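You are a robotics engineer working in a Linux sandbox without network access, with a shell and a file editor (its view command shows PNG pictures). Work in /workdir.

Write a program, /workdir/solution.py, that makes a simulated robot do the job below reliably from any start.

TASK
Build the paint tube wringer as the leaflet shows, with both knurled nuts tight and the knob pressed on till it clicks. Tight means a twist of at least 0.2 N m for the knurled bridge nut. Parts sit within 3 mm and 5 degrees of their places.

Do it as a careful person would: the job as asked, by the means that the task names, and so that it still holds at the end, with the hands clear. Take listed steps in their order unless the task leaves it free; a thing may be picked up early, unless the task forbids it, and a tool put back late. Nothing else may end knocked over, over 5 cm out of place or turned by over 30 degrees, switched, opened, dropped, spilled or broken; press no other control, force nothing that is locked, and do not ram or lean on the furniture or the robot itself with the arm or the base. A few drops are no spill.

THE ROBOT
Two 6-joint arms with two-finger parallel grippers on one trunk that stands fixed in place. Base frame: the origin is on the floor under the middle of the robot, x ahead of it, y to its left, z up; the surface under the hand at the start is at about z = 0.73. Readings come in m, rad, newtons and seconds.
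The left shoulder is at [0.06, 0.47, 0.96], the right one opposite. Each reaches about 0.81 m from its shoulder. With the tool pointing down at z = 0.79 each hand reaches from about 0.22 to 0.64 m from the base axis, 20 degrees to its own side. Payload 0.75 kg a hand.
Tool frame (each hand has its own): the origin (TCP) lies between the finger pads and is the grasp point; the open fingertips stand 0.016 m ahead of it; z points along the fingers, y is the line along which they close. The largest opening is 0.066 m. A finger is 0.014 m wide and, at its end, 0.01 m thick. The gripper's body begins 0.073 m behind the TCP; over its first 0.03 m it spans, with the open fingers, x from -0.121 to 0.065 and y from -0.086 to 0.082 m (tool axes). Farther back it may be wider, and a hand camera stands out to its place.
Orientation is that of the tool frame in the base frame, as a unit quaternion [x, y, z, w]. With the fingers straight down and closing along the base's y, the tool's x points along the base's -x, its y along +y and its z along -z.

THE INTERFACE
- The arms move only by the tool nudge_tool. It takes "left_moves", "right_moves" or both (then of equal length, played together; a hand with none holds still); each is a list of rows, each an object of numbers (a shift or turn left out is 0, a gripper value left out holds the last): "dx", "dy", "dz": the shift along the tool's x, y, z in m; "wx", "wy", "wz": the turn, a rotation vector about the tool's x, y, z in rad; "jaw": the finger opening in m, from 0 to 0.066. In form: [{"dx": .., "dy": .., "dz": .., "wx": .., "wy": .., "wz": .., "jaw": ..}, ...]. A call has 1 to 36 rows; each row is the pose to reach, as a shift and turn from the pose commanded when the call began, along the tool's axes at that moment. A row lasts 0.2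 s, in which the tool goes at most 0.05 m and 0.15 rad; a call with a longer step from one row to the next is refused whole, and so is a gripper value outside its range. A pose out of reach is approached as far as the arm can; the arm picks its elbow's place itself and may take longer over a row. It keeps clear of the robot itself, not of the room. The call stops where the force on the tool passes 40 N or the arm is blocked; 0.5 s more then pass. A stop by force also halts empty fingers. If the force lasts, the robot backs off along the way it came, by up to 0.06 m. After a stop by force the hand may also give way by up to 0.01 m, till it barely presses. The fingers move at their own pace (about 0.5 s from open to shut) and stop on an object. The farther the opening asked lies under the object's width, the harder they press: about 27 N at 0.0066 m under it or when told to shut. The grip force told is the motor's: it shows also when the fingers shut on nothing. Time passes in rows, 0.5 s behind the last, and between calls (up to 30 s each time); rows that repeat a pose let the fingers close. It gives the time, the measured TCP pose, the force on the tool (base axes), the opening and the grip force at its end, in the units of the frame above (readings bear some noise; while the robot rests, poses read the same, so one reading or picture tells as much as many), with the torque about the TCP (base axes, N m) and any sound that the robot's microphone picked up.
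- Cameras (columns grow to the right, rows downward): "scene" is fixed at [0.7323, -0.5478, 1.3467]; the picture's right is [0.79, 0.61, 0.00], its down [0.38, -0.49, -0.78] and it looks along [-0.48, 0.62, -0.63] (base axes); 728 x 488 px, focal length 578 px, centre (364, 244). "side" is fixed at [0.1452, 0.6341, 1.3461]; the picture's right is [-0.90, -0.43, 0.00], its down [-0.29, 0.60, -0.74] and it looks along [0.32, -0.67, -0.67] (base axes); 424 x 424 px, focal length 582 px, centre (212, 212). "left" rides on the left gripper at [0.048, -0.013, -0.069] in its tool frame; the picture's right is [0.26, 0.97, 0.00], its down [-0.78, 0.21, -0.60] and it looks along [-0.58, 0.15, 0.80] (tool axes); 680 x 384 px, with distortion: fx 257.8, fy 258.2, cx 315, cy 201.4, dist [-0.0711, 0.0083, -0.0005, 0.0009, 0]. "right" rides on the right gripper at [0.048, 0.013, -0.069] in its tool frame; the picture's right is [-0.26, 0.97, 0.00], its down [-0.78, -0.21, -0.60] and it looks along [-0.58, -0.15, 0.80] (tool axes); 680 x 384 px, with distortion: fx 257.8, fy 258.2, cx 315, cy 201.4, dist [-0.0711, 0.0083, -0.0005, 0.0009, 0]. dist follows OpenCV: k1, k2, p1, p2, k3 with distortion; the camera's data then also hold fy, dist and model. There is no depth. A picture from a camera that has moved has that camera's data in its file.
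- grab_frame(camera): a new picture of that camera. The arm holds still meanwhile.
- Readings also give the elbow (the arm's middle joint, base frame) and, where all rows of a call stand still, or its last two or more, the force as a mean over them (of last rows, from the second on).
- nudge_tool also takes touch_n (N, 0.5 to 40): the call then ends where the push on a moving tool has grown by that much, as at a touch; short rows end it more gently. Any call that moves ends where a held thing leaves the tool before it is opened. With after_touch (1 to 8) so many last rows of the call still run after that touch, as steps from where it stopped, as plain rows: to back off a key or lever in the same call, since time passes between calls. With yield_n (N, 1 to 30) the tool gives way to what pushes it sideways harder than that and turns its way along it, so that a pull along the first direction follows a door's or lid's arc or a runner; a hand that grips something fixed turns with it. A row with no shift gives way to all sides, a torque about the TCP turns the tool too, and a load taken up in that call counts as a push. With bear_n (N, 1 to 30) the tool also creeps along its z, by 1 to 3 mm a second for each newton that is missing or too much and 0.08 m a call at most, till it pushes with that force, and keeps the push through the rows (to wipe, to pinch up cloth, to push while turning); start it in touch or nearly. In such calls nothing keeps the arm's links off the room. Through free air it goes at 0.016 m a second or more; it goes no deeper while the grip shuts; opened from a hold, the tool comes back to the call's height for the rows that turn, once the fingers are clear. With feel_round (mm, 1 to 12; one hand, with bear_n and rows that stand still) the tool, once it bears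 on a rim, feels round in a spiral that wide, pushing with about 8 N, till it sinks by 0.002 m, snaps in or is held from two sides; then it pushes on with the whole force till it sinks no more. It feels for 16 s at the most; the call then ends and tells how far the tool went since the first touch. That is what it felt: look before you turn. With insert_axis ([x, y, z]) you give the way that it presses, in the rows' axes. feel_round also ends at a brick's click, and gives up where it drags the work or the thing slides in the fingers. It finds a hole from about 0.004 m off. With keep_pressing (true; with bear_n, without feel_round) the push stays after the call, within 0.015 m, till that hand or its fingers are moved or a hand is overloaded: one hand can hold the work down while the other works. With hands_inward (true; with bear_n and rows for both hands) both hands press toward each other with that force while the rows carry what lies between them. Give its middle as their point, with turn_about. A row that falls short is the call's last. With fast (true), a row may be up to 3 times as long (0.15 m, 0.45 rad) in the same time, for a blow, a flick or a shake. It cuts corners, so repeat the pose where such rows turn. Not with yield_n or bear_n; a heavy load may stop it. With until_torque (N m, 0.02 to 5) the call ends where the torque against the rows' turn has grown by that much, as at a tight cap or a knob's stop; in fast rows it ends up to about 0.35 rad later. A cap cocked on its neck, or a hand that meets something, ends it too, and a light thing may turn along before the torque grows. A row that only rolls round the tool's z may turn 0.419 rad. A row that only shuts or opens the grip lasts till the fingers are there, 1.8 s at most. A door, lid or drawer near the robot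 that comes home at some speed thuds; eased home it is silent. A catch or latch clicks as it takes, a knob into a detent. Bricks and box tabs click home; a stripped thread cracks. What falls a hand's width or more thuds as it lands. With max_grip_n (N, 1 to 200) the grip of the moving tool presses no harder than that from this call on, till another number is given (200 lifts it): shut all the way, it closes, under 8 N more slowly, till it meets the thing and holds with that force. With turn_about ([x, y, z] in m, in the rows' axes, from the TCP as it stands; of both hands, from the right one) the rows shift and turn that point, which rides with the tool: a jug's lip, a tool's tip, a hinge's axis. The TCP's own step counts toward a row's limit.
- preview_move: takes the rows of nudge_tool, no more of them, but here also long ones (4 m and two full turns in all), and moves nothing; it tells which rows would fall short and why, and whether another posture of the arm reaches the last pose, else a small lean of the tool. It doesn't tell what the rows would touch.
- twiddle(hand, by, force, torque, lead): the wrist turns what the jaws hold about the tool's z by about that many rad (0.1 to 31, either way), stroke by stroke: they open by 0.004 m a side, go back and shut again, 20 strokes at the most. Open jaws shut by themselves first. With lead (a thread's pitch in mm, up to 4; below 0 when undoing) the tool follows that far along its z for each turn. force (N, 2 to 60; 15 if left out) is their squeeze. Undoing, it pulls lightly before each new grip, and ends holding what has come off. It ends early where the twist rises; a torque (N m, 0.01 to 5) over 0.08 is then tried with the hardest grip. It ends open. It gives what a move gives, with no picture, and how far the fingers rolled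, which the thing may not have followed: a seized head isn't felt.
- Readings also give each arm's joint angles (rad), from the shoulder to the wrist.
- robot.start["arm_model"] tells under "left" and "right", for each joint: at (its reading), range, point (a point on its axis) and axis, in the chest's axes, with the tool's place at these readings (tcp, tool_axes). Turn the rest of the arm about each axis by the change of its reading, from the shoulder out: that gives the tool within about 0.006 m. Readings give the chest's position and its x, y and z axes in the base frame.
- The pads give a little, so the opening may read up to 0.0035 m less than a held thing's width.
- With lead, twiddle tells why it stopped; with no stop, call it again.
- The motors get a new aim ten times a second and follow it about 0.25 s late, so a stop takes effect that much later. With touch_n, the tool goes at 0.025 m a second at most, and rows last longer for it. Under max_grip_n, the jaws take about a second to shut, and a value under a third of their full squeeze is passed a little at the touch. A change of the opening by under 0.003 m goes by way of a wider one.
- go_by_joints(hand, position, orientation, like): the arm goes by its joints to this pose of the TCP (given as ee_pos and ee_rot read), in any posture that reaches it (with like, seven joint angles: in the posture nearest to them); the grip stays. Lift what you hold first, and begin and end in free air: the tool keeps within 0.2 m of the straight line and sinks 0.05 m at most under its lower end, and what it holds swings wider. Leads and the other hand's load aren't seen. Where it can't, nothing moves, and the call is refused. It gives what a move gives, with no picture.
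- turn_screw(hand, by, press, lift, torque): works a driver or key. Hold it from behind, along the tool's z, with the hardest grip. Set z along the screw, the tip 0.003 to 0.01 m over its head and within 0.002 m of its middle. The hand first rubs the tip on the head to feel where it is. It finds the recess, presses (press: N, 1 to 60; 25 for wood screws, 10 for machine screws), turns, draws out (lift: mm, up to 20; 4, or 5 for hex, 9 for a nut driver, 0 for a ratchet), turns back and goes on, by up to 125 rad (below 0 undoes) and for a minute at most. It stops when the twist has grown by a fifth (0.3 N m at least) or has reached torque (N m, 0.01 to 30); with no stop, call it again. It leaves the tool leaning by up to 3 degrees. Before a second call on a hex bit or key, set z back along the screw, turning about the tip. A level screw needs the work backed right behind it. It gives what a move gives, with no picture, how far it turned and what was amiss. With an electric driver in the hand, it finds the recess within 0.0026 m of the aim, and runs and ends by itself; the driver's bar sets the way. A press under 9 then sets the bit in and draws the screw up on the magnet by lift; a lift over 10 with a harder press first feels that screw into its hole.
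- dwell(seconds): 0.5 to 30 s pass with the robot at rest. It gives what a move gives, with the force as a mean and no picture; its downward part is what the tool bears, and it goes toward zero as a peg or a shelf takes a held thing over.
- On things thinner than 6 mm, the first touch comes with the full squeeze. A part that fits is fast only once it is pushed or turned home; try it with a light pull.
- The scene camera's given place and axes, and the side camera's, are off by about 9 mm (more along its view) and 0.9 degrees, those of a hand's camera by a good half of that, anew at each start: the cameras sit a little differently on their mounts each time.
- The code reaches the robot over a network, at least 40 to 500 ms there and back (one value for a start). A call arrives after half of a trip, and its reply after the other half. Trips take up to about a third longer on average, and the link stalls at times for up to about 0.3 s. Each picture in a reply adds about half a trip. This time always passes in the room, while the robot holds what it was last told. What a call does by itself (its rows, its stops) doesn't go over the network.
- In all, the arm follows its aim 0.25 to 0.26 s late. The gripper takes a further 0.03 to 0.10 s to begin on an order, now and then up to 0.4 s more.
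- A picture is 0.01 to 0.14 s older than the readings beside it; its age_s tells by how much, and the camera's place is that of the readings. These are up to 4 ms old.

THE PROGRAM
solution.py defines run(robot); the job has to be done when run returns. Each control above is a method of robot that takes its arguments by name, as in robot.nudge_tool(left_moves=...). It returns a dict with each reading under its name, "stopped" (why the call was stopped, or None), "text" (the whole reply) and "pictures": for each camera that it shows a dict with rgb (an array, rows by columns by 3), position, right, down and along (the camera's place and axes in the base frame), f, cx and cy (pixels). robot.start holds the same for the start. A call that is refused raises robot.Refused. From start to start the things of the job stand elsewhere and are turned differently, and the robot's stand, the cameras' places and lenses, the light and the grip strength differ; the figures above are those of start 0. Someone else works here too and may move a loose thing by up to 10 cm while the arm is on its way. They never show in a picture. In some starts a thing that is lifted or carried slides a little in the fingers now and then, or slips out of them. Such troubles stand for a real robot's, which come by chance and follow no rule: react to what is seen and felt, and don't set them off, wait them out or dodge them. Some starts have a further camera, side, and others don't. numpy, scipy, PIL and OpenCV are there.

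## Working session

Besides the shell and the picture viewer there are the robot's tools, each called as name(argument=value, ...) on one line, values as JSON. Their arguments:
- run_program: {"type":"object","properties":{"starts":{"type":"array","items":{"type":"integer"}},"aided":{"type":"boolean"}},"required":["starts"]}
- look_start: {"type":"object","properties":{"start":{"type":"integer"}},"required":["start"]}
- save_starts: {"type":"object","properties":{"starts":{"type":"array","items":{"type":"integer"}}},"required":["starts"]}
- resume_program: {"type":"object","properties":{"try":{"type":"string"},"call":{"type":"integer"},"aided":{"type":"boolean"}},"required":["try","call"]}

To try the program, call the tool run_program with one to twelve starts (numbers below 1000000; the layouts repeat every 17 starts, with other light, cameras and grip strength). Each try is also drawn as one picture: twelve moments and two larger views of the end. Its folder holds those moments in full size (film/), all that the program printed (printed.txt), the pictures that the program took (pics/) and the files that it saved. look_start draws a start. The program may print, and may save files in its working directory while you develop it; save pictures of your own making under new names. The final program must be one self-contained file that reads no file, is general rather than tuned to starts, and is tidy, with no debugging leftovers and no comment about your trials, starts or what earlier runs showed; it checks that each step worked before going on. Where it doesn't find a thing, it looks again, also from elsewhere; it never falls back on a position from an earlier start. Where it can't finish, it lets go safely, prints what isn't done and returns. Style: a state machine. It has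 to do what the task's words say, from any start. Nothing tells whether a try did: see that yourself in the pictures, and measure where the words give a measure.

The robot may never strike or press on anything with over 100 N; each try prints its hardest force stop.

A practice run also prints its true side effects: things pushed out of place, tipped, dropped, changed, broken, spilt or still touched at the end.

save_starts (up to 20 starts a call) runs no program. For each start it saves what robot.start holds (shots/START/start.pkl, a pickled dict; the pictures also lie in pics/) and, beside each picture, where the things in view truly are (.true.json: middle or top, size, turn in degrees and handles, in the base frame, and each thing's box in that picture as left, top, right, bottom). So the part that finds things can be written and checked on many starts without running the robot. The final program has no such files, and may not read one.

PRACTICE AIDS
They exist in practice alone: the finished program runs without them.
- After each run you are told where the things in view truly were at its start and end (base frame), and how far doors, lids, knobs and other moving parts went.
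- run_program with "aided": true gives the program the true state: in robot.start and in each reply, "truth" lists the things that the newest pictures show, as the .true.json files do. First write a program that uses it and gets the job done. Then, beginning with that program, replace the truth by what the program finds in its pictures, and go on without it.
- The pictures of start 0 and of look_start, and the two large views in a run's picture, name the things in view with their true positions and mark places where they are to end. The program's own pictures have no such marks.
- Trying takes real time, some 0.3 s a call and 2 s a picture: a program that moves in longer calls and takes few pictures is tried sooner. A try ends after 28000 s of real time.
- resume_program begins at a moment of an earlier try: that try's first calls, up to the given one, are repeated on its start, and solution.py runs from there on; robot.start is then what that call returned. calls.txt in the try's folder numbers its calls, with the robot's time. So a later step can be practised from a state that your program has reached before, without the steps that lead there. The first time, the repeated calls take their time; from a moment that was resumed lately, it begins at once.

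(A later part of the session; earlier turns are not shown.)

View /workdir/v/a.png

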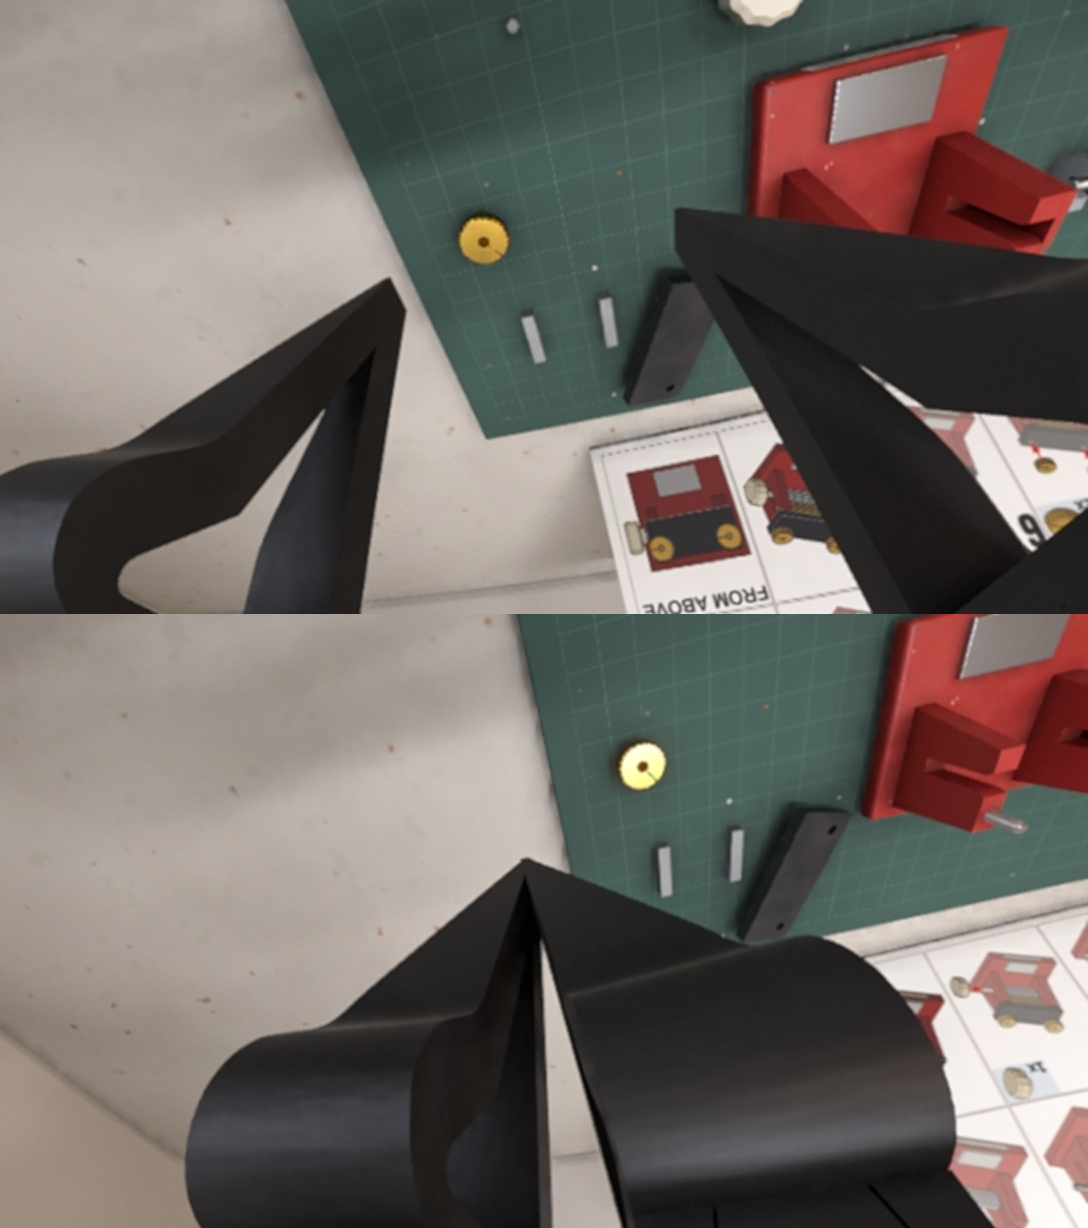

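```bash
mkdir -p /workdir/dev; cd /workdir/dev; cat > base.py <<'EOF'
import numpy as np, pickle, time
from scipy.spatial.transform import Rotation as Rot
def T(R=None,p=None):
    M=np.eye(4)
    if R is not None: M[:3,:3]=R
    if p is not None: M[:3,3]=p
    return M
def rv(v): return Rot.from_rotvec(v).as_matrix()
def lg(R): return Rot.from_matrix(R).as_rotvec()
def inv(M): return T(M[:3,:3].T,-M[:3,:3].T@M[:3,3])
DOWN=np.diag([-1.,1,-1])
def ori(yaw=0,pitch=0,roll=0):
    """yaw about base z (deg); pitch about tool y; roll about tool x"""
    return rv([0,0,np.radians(yaw)])@DOWN@rv([0,np.radians(pitch),0])@rv([np.radians(roll),0,0])
class Arm:
    def __init__(s,robot,side,log):
        s.r=robot; s.side=side; s.log=log; s.take(robot.start); s.cmd=s.pose.copy(); s.jaw=0.066
    def take(s,r):
        k=s.side+'_'
        if k+'ee_pos' in r:
            s.pose=T(Rot.from_quat(r[k+'ee_rot']).as_matrix(),r[k+'ee_pos']); s.q=np.array(r[k+'joint angles']); s.width=r[k+'gripper_width']; s.force=np.array(r[k+'contact_force']); s.grip=r[k+'gripper_force']
        s.last=r
    def rows(s,G,v=0.03,w=0.12,hold=0,jaw=None):
        D=inv(s.cmd)@G; d=D[:3,3]; a=lg(D[:3,:3])
        n=int(max(1,np.ceil(np.linalg.norm(d)/v),np.ceil(np.linalg.norm(a)/w)))
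        out=[]
        for i in list(range(1,n+1))+[n]*hold:
            f=i/n; row=dict(zip(('dx','dy','dz','wx','wy','wz'),map(float,np.r_[d*f,a*f])))
            if jaw is not None: row['jaw']=jaw
            out.append(row)
        return out
    def go(s,G,v=0.03,w=0.12,hold=1,jaw=None,**kw):
        while True:
            rows=s.rows(G,v,w,hold,jaw)
            part=rows[:36]
            r=s.r.nudge_tool(**{s.side+'_moves':part},**kw); s.take(r)
            l=part[-1]
            s.cmd=s.cmd@T(rv([l['wx'],l['wy'],l['wz']]),[l['dx'],l['dy'],l['dz']])
            if r['stopped'] or 'short' in r['text']:
                print('STOP',r['stopped'],r['text'].splitlines()[-1]); s.cmd[:3,3]=s.pose[:3,3]; return r
            if len(rows)<=36: return r
    def setjaw(s,j,n=2,**kw):
        r=s.r.nudge_tool(**{s.side+'_moves':[dict(jaw=j)]*n},**kw); s.take(r); return r
    def snap(s,tag,cam=None):
        cam=cam or s.side
        r=s.r.grab_frame(camera=cam); p=r['pictures'][cam]
        s.log.append(dict(tag=tag,cam=cam,side=s.side,pic=p,pose=s.pose.copy(),cmd=s.cmd.copy(),q=s.q.copy(),width=s.width,truth=r.get('truth')))
        return p
def save(log,name='log.pkl'): pickle.dump(log,open(name,'wb'))
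EOF
cd ..; cat > solution.py <<'EOF'
import sys; sys.path.insert(0,'/workdir/dev')
from base import *
def run(robot):
    log=[]; L=Arm(robot,'left',log); R=Arm(robot,'right',log)
    tr={t['name']:t for t in robot.start['truth']}
    F=np.array(tr['wringer frame']['centre']); F[2]=0
    L.go(T(ori(0),[0.3,0.42,1.0]))
    for i,(d,o) in enumerate([((0,0,0.98),(0,)),((-0.03,0,0.92),(0,)),((0.0,0,0.87),(0,)),((0.04,0,0.87),(0,)),((0.04,0,0.92),(0,-20)),((0.04,0,0.88),(0,-30)),((0.02,0,0.92),(45,)),((0.02,0,0.92),(90,)),((0.02,0,0.87),(90,)),((0.02,-0.04,0.87),(90,)),((0.02,-0.08,0.83),(90,15)),((0.02,-0.08,0.9),(90,0)),((0.02,-0.02,0.9),(135,0)),((0.02,-0.02,0.9),(60,0)),((0.02,-0.02,0.92),(0,0)),((0.02,0.0,0.9),(-45,0)),((0.02,0.0,0.9),(-90,0)),((0.02,0.0,0.95),(0,0))]):
        R.go(T(ori(*o),F+d),hold=2); R.snap(f'F{i}'); print(i,(R.pose[:3,3]-R.cmd[:3,3]).round(4),np.degrees(lg(R.pose[:3,:3]@R.cmd[:3,:3].T)).round(1),R.q,R.force)
    for n in ('black bridge','cream knob','knurled bridge nut'):
        c=np.array(tr[n]['centre'])
        for yaw in (0,90):
            R.go(T(ori(yaw),c+[0,0,0.15]))
            R.go(T(ori(yaw),c+[0,0,0.075]),hold=2); R.snap(n)
            R.go(T(ori(yaw),c+[0,0,0.15]))
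    R.go(T(ori(0),[0.3,-0.3,1.0]))
    for n in ('steel drive roller','brass roller'):
        c=np.array(tr[n]['centre'])
        for yaw in (0,-90):
            L.go(T(ori(yaw),c+[0,0,0.15]),hold=2); L.snap(n)
            L.go(T(ori(yaw),c+[0,0,0.055]),hold=2); L.snap(n)
            L.go(T(ori(yaw),c+[0,0,0.15]))
    for i,(d,o) in enumerate([((0,0.05,0.98),(-90,)),((0,0.05,0.9),(-90,)),((0.02,0,0.87),(-90,)),((0.02,0.03,0.88),(-135,)),((0.02,0.03,0.88),(-45,)),((0.02,0.0,0.88),(0,)),((0.02,0.0,0.9),(45,)),((0.02,0.0,0.9),(90,))]):
        L.go(T(ori(*o),F+d),hold=2); L.snap(f'F{i}'); print(i,(L.pose[:3,3]-L.cmd[:3,3]).round(4),np.degrees(lg(L.pose[:3,:3]@L.cmd[:3,:3].T)).round(1),L.q,L.force)
    save(log)
EOF
```

```text
(no output)
```

run_program(starts=[4], aided=true)

```text
start 4: the program ran to its end; ended at 117 s after 98 calls; force stops 0; side effects: none; picture: runs/003_start4/film.png
truly, at the start (base frame, m): steel drive roller middle [0.33, 0.243, 0.753], turned 0.0 degrees; brass roller middle [0.43, 0.255, 0.753], turned 0.0 degrees; black bridge middle [0.485, -0.026, 0.745], turned -20.0 degrees; knurled bridge nut middle [0.378, -0.126, 0.745], turned 38.0 degrees; knurled bridge nut middle [0.244, -0.077, 0.745], turned 97.0 degrees; cream knob middle [0.292, 0.021, 0.749], turned 163.0 degrees; wringer frame middle [0.393, 0.08, 0.784], turned -90.0 degrees; wringer work mat middle [0.39, 0.08, 0.743], turned -90.0 degrees; wringer leaflet middle [0.693, 0.116, 0.863], turned -89.0 degrees
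truly, at the end (base frame, m): steel drive roller middle [0.33, 0.243, 0.753], turned 0.0 degrees; brass roller middle [0.43, 0.255, 0.753], turned 0.0 degrees; black bridge middle [0.485, -0.026, 0.745], turned -20.0 degrees; knurled bridge nut middle [0.378, -0.126, 0.745], turned 38.0 degrees; knurled bridge nut middle [0.244, -0.077, 0.745], turned 97.0 degrees; cream knob middle [0.292, 0.021, 0.749], turned 163.0 degrees; wringer frame middle [0.393, 0.08, 0.784], turned -90.0 degrees; wringer work mat middle [0.39, 0.08, 0.743], turned -90.0 degrees; wringer leaflet middle [0.693, 0.116, 0.863], turned -89.0 degrees
 [ 0.972  0.717  0.     1.018 -0.016  1.415  0.941] [4.3 5.2 0.1]
12 [ 0.0086 -0.0867  0.0083] [  0.5  -0.9 -88.3] [ 0.892  0.894  0.     0.656 -0.014  1.587  0.077] [-5.  -5.8 -2.1]
13 [ 0.0095 -0.0856  0.0083] [  0.5  -0.9 -87.7] [ 0.892  0.901  0.     0.642 -0.014  1.592  1.374] [-3.2 -4.  -1.3]
14 [ 0.009  -0.0862  0.0027] [  0.3  -0.9 -87.7] [ 0.892  0.909  0.     0.579 -0.014  1.651  2.423] [-2.3 -2.  -1.9]
STOP None chest axes: [[1.0, 0.0, 0.0], [0.0, 1.0, 0.0], [0.0, 0.0, 1.0]]
15 [0. 0. 0.] [  0.5  -0.7 -80.4] [ 0.869  1.044  0.     0.347 -0.012  1.74   3.056] [-1.8 -2.2  0.2]
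STOP None chest axes: [[1.0, 0.0, 0.0], [0.0, 1.0, 0.0], [0.0, 0.0, 1.0]]
16 [0. 0. 0.] [  0.3  -0.8 -35.9] [ 0.866  1.066  0.     0.312 -0.012  1.751  3.06 ] [ 1.5  1.4 -0.3]
STOP None chest axes: [[1.0, 0.0, 0.0], [0.0, 1.0, 0.0], [0.0, 0.0, 1.0]]
17 [0. 0. 0.] [   0.4   -0.6 -125. ] [ 0.866  1.096  0.     0.26  -0.01   1.782  3.044] [ 0.5 -1.2 -0.6]
STOP None chest axes: [[1.0, 0.0, 0.0], [0.0, 1.0, 0.0], [0.0, 0.0, 1.0]]
STOP None chest axes: [[1.0, 0.0, 0.0], [0.0, 1.0, 0.0], [0.0, 0.0, 1.0]]
STOP None chest axes: [[1.0, 0.0, 0.0], [0.0, 1.0, 0.0], [0.0, 0.0, 1.0]]
STOP None chest axes: [[1.0, 0.0, 0.0], [0.0, 1.0, 0.0], [0.0, 0.0, 1.0]]
STOP None chest axes: [[1.0, 0.0, 0.0], [0.0, 1.0, 0.0], [0.0, 0.0, 1.0]]
STOP None chest axes: [[1.0, 0.0, 0.0], [0.0, 1.0, 0.0], [0.0, 0.0, 1.0]]
STOP None chest axes: [[1.0, 0.0, 0.0], [0.0, 1.0, 0.0], [0.0, 0.0, 1.0]]
STOP None chest axes: [[1.0, 0.0, 0.0], [0.0, 1.0, 0.0], [0.0, 0.0, 1.0]]
STOP None chest axes: [[1.0, 0.0, 0.0], [0.0, 1.0, 0.0], [0.0, 0.0, 1.0]]
0 [ 0.0003  0.001  -0.0011] [-0.   0.3 -0.2] [ 0.792  0.424  0.     1.25   0.003  1.473 -0.78 ] [-2.7  3.  -0.5]
1 [ 0.0017 -0.0007  0.0042] [-0.5 -0.2 -0. ] [ 0.792  0.478  0.     1.414  0.003  1.241 -0.78 ] [0.7 0.2 2. ]
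2 [0.0013 0.0026 0.0002] [0.1 0.2 0.2] [ 0.829  0.695  0.     1.155  0.002  1.299 -0.742] [-2.8  4.4 -0.1]
3 [-0.0015 -0.0028 -0.0096] [0.7 0.8 0.3] [ 0.801  0.63   0.     1.271  0.002  1.26  -1.552] [ 2.6 -3.8 -0.8]
4 [-0.0019 -0.0013 -0.0088] [ 0.7  0.7 -0.6] [0.799 0.625 0.    1.276 0.002 1.258 0.002] [ 1.7 -1.5 -0.5]
5 [0.0009 0.0034 0.0002] [ 0.   0.1 -0.3] [0.829 0.677 0.    1.152 0.002 1.314 0.822] [-3.2  4.9  0.3]
6 [ 0.0005  0.0015 -0.0078] [ 0.5  0.6 -0.1] [0.831 0.681 0.    1.105 0.003 1.37  1.613] [ 0.4  0.6 -1.1]
7 [ 0.0009  0.0013 -0.0069] [0.5 0.6 0.2] [8.330e-01 6.790e-01 0.000e+00 1.103e+00 2.000e-03 1.372e+00 2.402e+00] [ 1.2 -0.3 -0.9]
```

```bash
cd /workdir; head -30 runs/003_start4/printed.txt; cat > dev/mont.py <<'EOF'
import sys,pickle,cv2,numpy as np
def mont(ims,out,cols=2,scale=1.0,labels=None):
    o=[]
    for i,im in enumerate(ims):
        im=cv2.resize(im,None,fx=scale,fy=scale,interpolation=cv2.INTER_CUBIC) if scale!=1 else im.copy()
        if labels: cv2.putText(im,str(labels[i]),(4,16),0,0.5,(0,255,255),1,cv2.LINE_AA)
        o.append(im)
    h=max(i.shape[0] for i in o); w=max(i.shape[1] for i in o)
    o=[cv2.copyMakeBorder(i,0,h-i.shape[0],0,w-i.shape[1],0) for i in o]
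    while len(o)%cols: o.append(np.zeros_like(o[0]))
    cv2.imwrite(out,np.vstack([np.hstack(o[i:i+cols]) for i in range(0,len(o),cols)]))
if __name__=='__main__':
    log=pickle.load(open(sys.argv[1],'rb'))
    idx=eval(sys.argv[2]); cols=int(sys.argv[3]) if len(sys.argv)>3 else 2; sc=float(sys.argv[4]) if len(sys.argv)>4 else 1
    mont([np.ascontiguousarray(log[i]['pic']['rgb'][...,::-1]) for i in idx],'/workdir/v/a.png',cols,sc,[f"{i} {log[i]['tag']} {log[i]['cam']}" for i in idx])
EOF
python3 dev/mont.py runs/003_start4/log.pkl "[0,1,2,3,4,5,7,8]"
```

```text
STOP None chest axes: [[1.0, 0.0, 0.0], [0.0, 1.0, 0.0], [0.0, 0.0, 1.0]]
0 [0. 0. 0.] [-1.   0.6  0.2] [0.986 0.984 0.    0.236 0.    1.943 0.981] [ 0.2  0.7 -0.4]
STOP None chest axes: [[1.0, 0.0, 0.0], [0.0, 1.0, 0.0], [0.0, 0.0, 1.0]]
1 [0. 0. 0.] [-1.1  0.7  0.1] [0.986 0.974 0.    0.279 0.    1.913 0.984] [-1.1 -1.6 -1.2]
STOP None chest axes: [[1.0, 0.0, 0.0], [0.0, 1.0, 0.0], [0.0, 0.0, 1.0]]
2 [0. 0. 0.] [-1.   0.6  0.1] [0.986 0.974 0.    0.278 0.    1.911 0.984] [-0.1 -1.3 -0.4]
STOP None chest axes: [[1.0, 0.0, 0.0], [0.0, 1.0, 0.0], [0.0, 0.0, 1.0]]
3 [0. 0. 0.] [-0.9  0.5  0.1] [0.988 0.976 0.    0.295 0.    1.89  0.984] [ 1.5  1.1 -0.4]
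STOP None chest axes: [[1.0, 0.0, 0.0], [0.0, 1.0, 0.0], [0.0, 0.0, 1.0]]
4 [0. 0. 0.] [-0.3 19.7  0.2] [ 0.991  0.988  0.     0.246 -0.005  1.908  0.984] [-2.1 -1.8 -0.5]
STOP None chest axes: [[1.0, 0.0, 0.0], [0.0, 1.0, 0.0], [0.0, 0.0, 1.0]]
5 [0. 0. 0.] [-0.8 28.9  0.2] [ 1.002  1.03   0.     0.227 -0.024  1.883  0.988] [-0.7 -1.2  0.9]
STOP None chest axes: [[1.0, 0.0, 0.0], [0.0, 1.0, 0.0], [0.0, 0.0, 1.0]]
6 [0. 0. 0.] [ -1.3  -1.1 -44.2] [ 1.002  1.047  0.     0.248 -0.023  1.866  0.981] [ 1.1  1.9 -1. ]
STOP None chest axes: [[1.0, 0.0, 0.0], [0.0, 1.0, 0.0], [0.0, 0.0, 1.0]]
7 [0. 0. 0.] [ -0.4  -1.3 -88.5] [ 1.002  1.028  0.     0.262 -0.019  1.862  0.97 ] [-0.6 -0.9 -0.6]
8 [ 0.03   -0.1058  0.0071] [  0.1  -0.8 -88.3] [ 0.864  1.019  0.     0.517 -0.014  1.606  0.833] [-5.5 -4.5  0.1]
9 [-0.01   -0.0663 -0.0045] [ -0.6  -1.  -87.8] [ 0.918  0.862  0.     0.86  -0.014  1.433  0.88 ] [ 4.3  6.1 -1.2]
10 [-0.0477 -0.0249  0.0115] [  1.5  -0.9 -87.8] [0.902 0.913 0.    0.862 0.183 1.517 0.84 ] [-1.9  0.2  0.8]
11 [-0.0483 -0.0286 -0.0019] [ -0.3  -1.2 -88. ] [ 0.972  0.717  0.     1.018 -0.016  1.415  0.941] [4.3 5.2 0.1]
12 [ 0.0086 -0.0867  0.0083] [  0.5  -0.9 -88.3] [ 0.892  0.894  0.     0.656 -0.014  1.587  0.077] [-5.  -5.8 -2.1]
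13 [ 0.0095 -0.0856  0.0083] [  0.5  -0.9 -87.7] [ 0.892  0.901  0.     0.642 -0.014  1.592  1.374] [-3.2 -4.  -1.3]
14 [ 0.009  -0.0862  0.0027] [  0.3  -0.9 -87.7] [ 0.892  0.909  0.     0.579 -0.014  1.651  2.423] [-2.3 -2.  -1.9]
STOP None chest axes: [[1.0, 0.0, 0.0], [0.0, 1.0, 0.0], [0.0, 0.0, 1.0]]
15 [0. 0. 0.] [  0.5  -0.7 -80.4] [ 0.869  1.044  0.     0.347 -0.012  1.74   3.056] [-1.8 -2.2  0.2]
STOP None chest axes: [[1.0, 0.0, 0.0], [0.0, 1.0, 0.0], [0.0, 0.0, 1.0]]
16 [0. 0. 0.] [  0.3  -0.8 -35.9] [ 0.866  1.066  0.     0.312 -0.012  1.751  3.06 ] [ 1.5  1.4 -0.3]
STOP None chest axes: [[1.0, 0.0, 0.0], [0.0, 1.0, 0.0], [0.0, 0.0, 1.0]]
17 [0. 0. 0.] [   0.4   -0.6 -125. ] [ 0.866  1.096  0.     0.26  -0.01   1.782  3.044] [ 0.5 -1.2 -0.6]
STOP None chest axes: [[1.0, 0.0, 0.0], [0.0, 1.0, 0.0], [0.0, 0.0, 1.0]]
```

View /workdir/v/a.png

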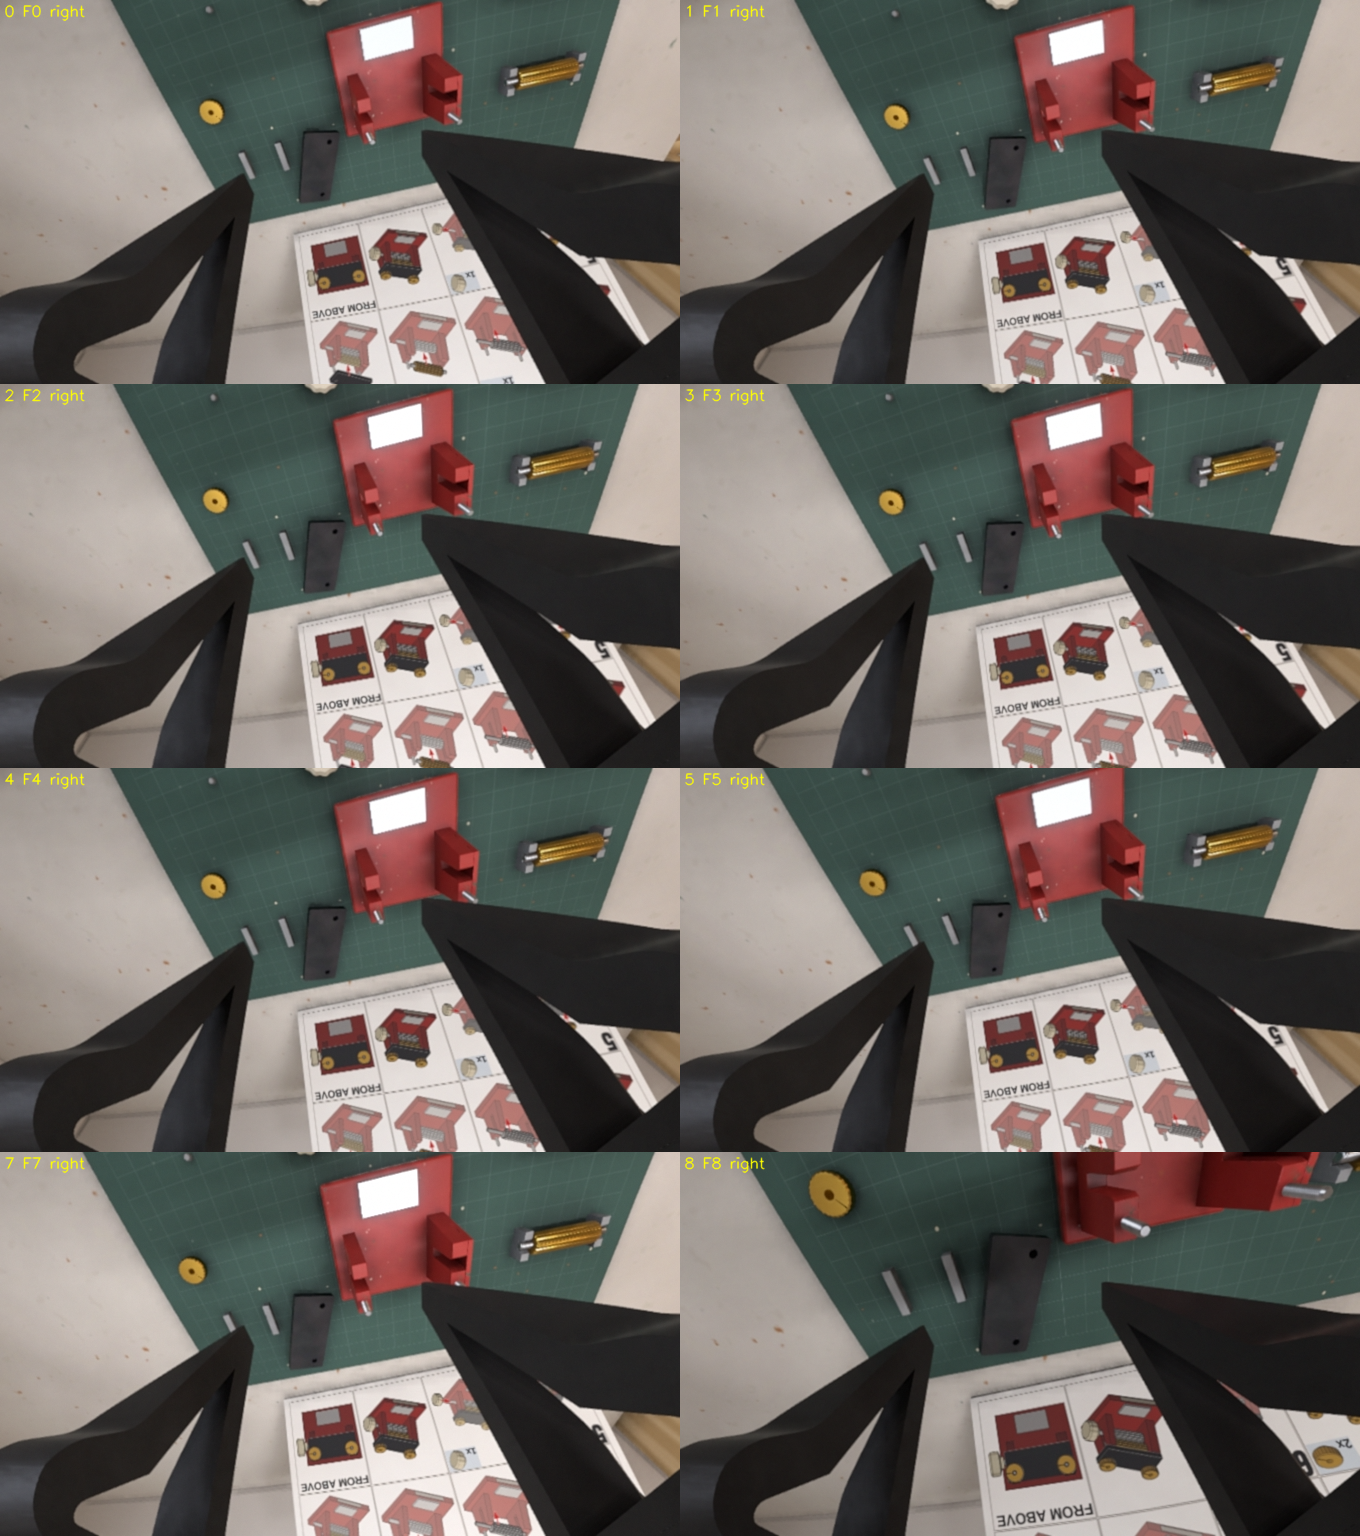

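```bash
cd /workdir; python3 dev/mont.py runs/003_start4/log.pkl "[25,27,29,31,33,34,36,37]"
```

```text
(no output)
```

View /workdir/v/a.png

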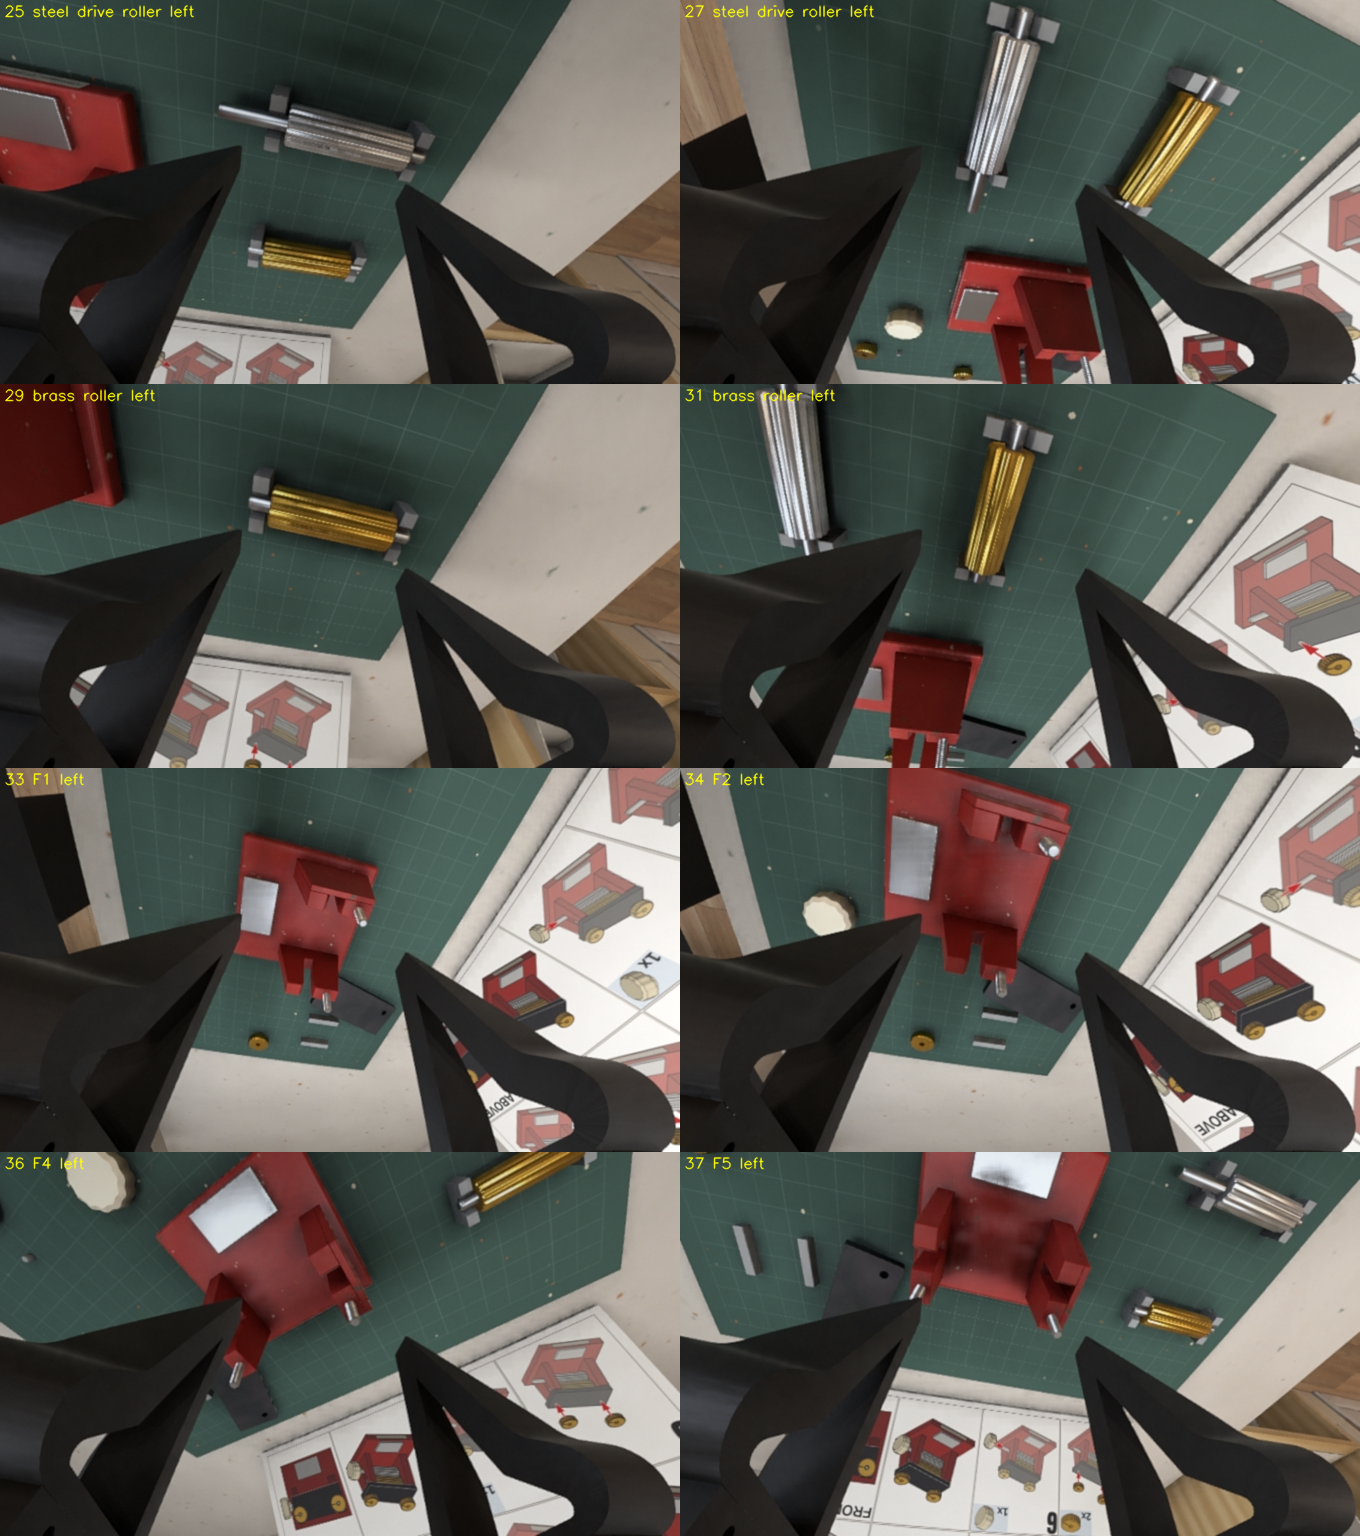

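```bash
cd /workdir; cat > dev/cam.py <<'EOF'
import numpy as np, cv2
from base import *
class Cam:
    def __init__(s,p):
        s.rgb=p['rgb']; s.fx=p['f']; s.fy=p.get('fy',p['f']); s.cx=p['cx']; s.cy=p['cy']; s.d=np.array(p.get('dist',[0]*5),float)
        R=np.c_[p['right'],p['down'],p['along']]; u,_,vt=np.linalg.svd(R)
        s.T0=T(u@vt,p['position']); s.T=s.T0.copy(); s.h,s.w=s.rgb.shape[:2]
    def projc(s,Q):
        z=np.maximum(Q[...,2],1e-4); x=Q[...,0]/z; y=Q[...,1]/z; r2=np.minimum(x*x+y*y,6); k1,k2,p1,p2,k3=s.d
        g=1+r2*(k1+r2*(k2+r2*k3))
        return np.stack([s.fx*(x*g+2*p1*x*y+p2*(r2+2*x*x))+s.cx,s.fy*(y*g+p1*(r2+2*y*y)+2*p2*x*y)+s.cy],-1)
    def proj(s,P,Tc=None):
        Tc=s.T if Tc is None else Tc
        return s.projc((np.asarray(P,float)-Tc[:3,3])@Tc[:3,:3])
    def rayc(s,uv):
        uv=np.asarray(uv,float); xd=(uv[...,0]-s.cx)/s.fx; yd=(uv[...,1]-s.cy)/s.fy; x,y=xd.copy(),yd.copy(); k1,k2,p1,p2,k3=s.d
        for _ in range(10):
            r2=x*x+y*y; g=1+r2*(k1+r2*(k2+r2*k3))
            x,y=(xd-2*p1*x*y-p2*(r2+2*x*x))/g,(yd-p1*(r2+2*y*y)-2*p2*x*y)/g
        return np.stack([x,y,np.ones_like(x)],-1)
    def hit(s,uv,z):
        d=s.rayc(uv)@s.T[:3,:3].T
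        return s.T[:3,3]+d*((z-s.T[2,3])/d[...,2])[...,None]
    def ortho(s,x0,x1,y0,y1,z,res):
        X,Y=np.meshgrid(np.arange(x1,x0,-res),np.arange(y1,y0,-res),indexing='ij')
        uv=s.proj(np.stack([X,Y,np.full_like(X,z)],-1)).astype(np.float32)
        return cv2.remap(s.rgb,uv[...,0],uv[...,1],cv2.INTER_CUBIC)
EOF
cat > /tmp/a.py <<'EOF'
import sys; sys.path.insert(0,'/workdir/dev')
from cam import *; from mont import mont
log=pickle.load(open('/workdir/runs/003_start4/log.pkl','rb'))
ims=[]
for i in (0,24,26,32):
    c=Cam(log[i]['pic']); o=c.ortho(0.19,0.59,-0.21,0.37,0.738,0.00075)[...,::-1]
    ims.append(np.clip(o*1.8,0,255).astype(np.uint8))
mont(ims,'/workdir/v/a.png')
EOF
python3 /tmp/a.py
```

```text
(no output)
```

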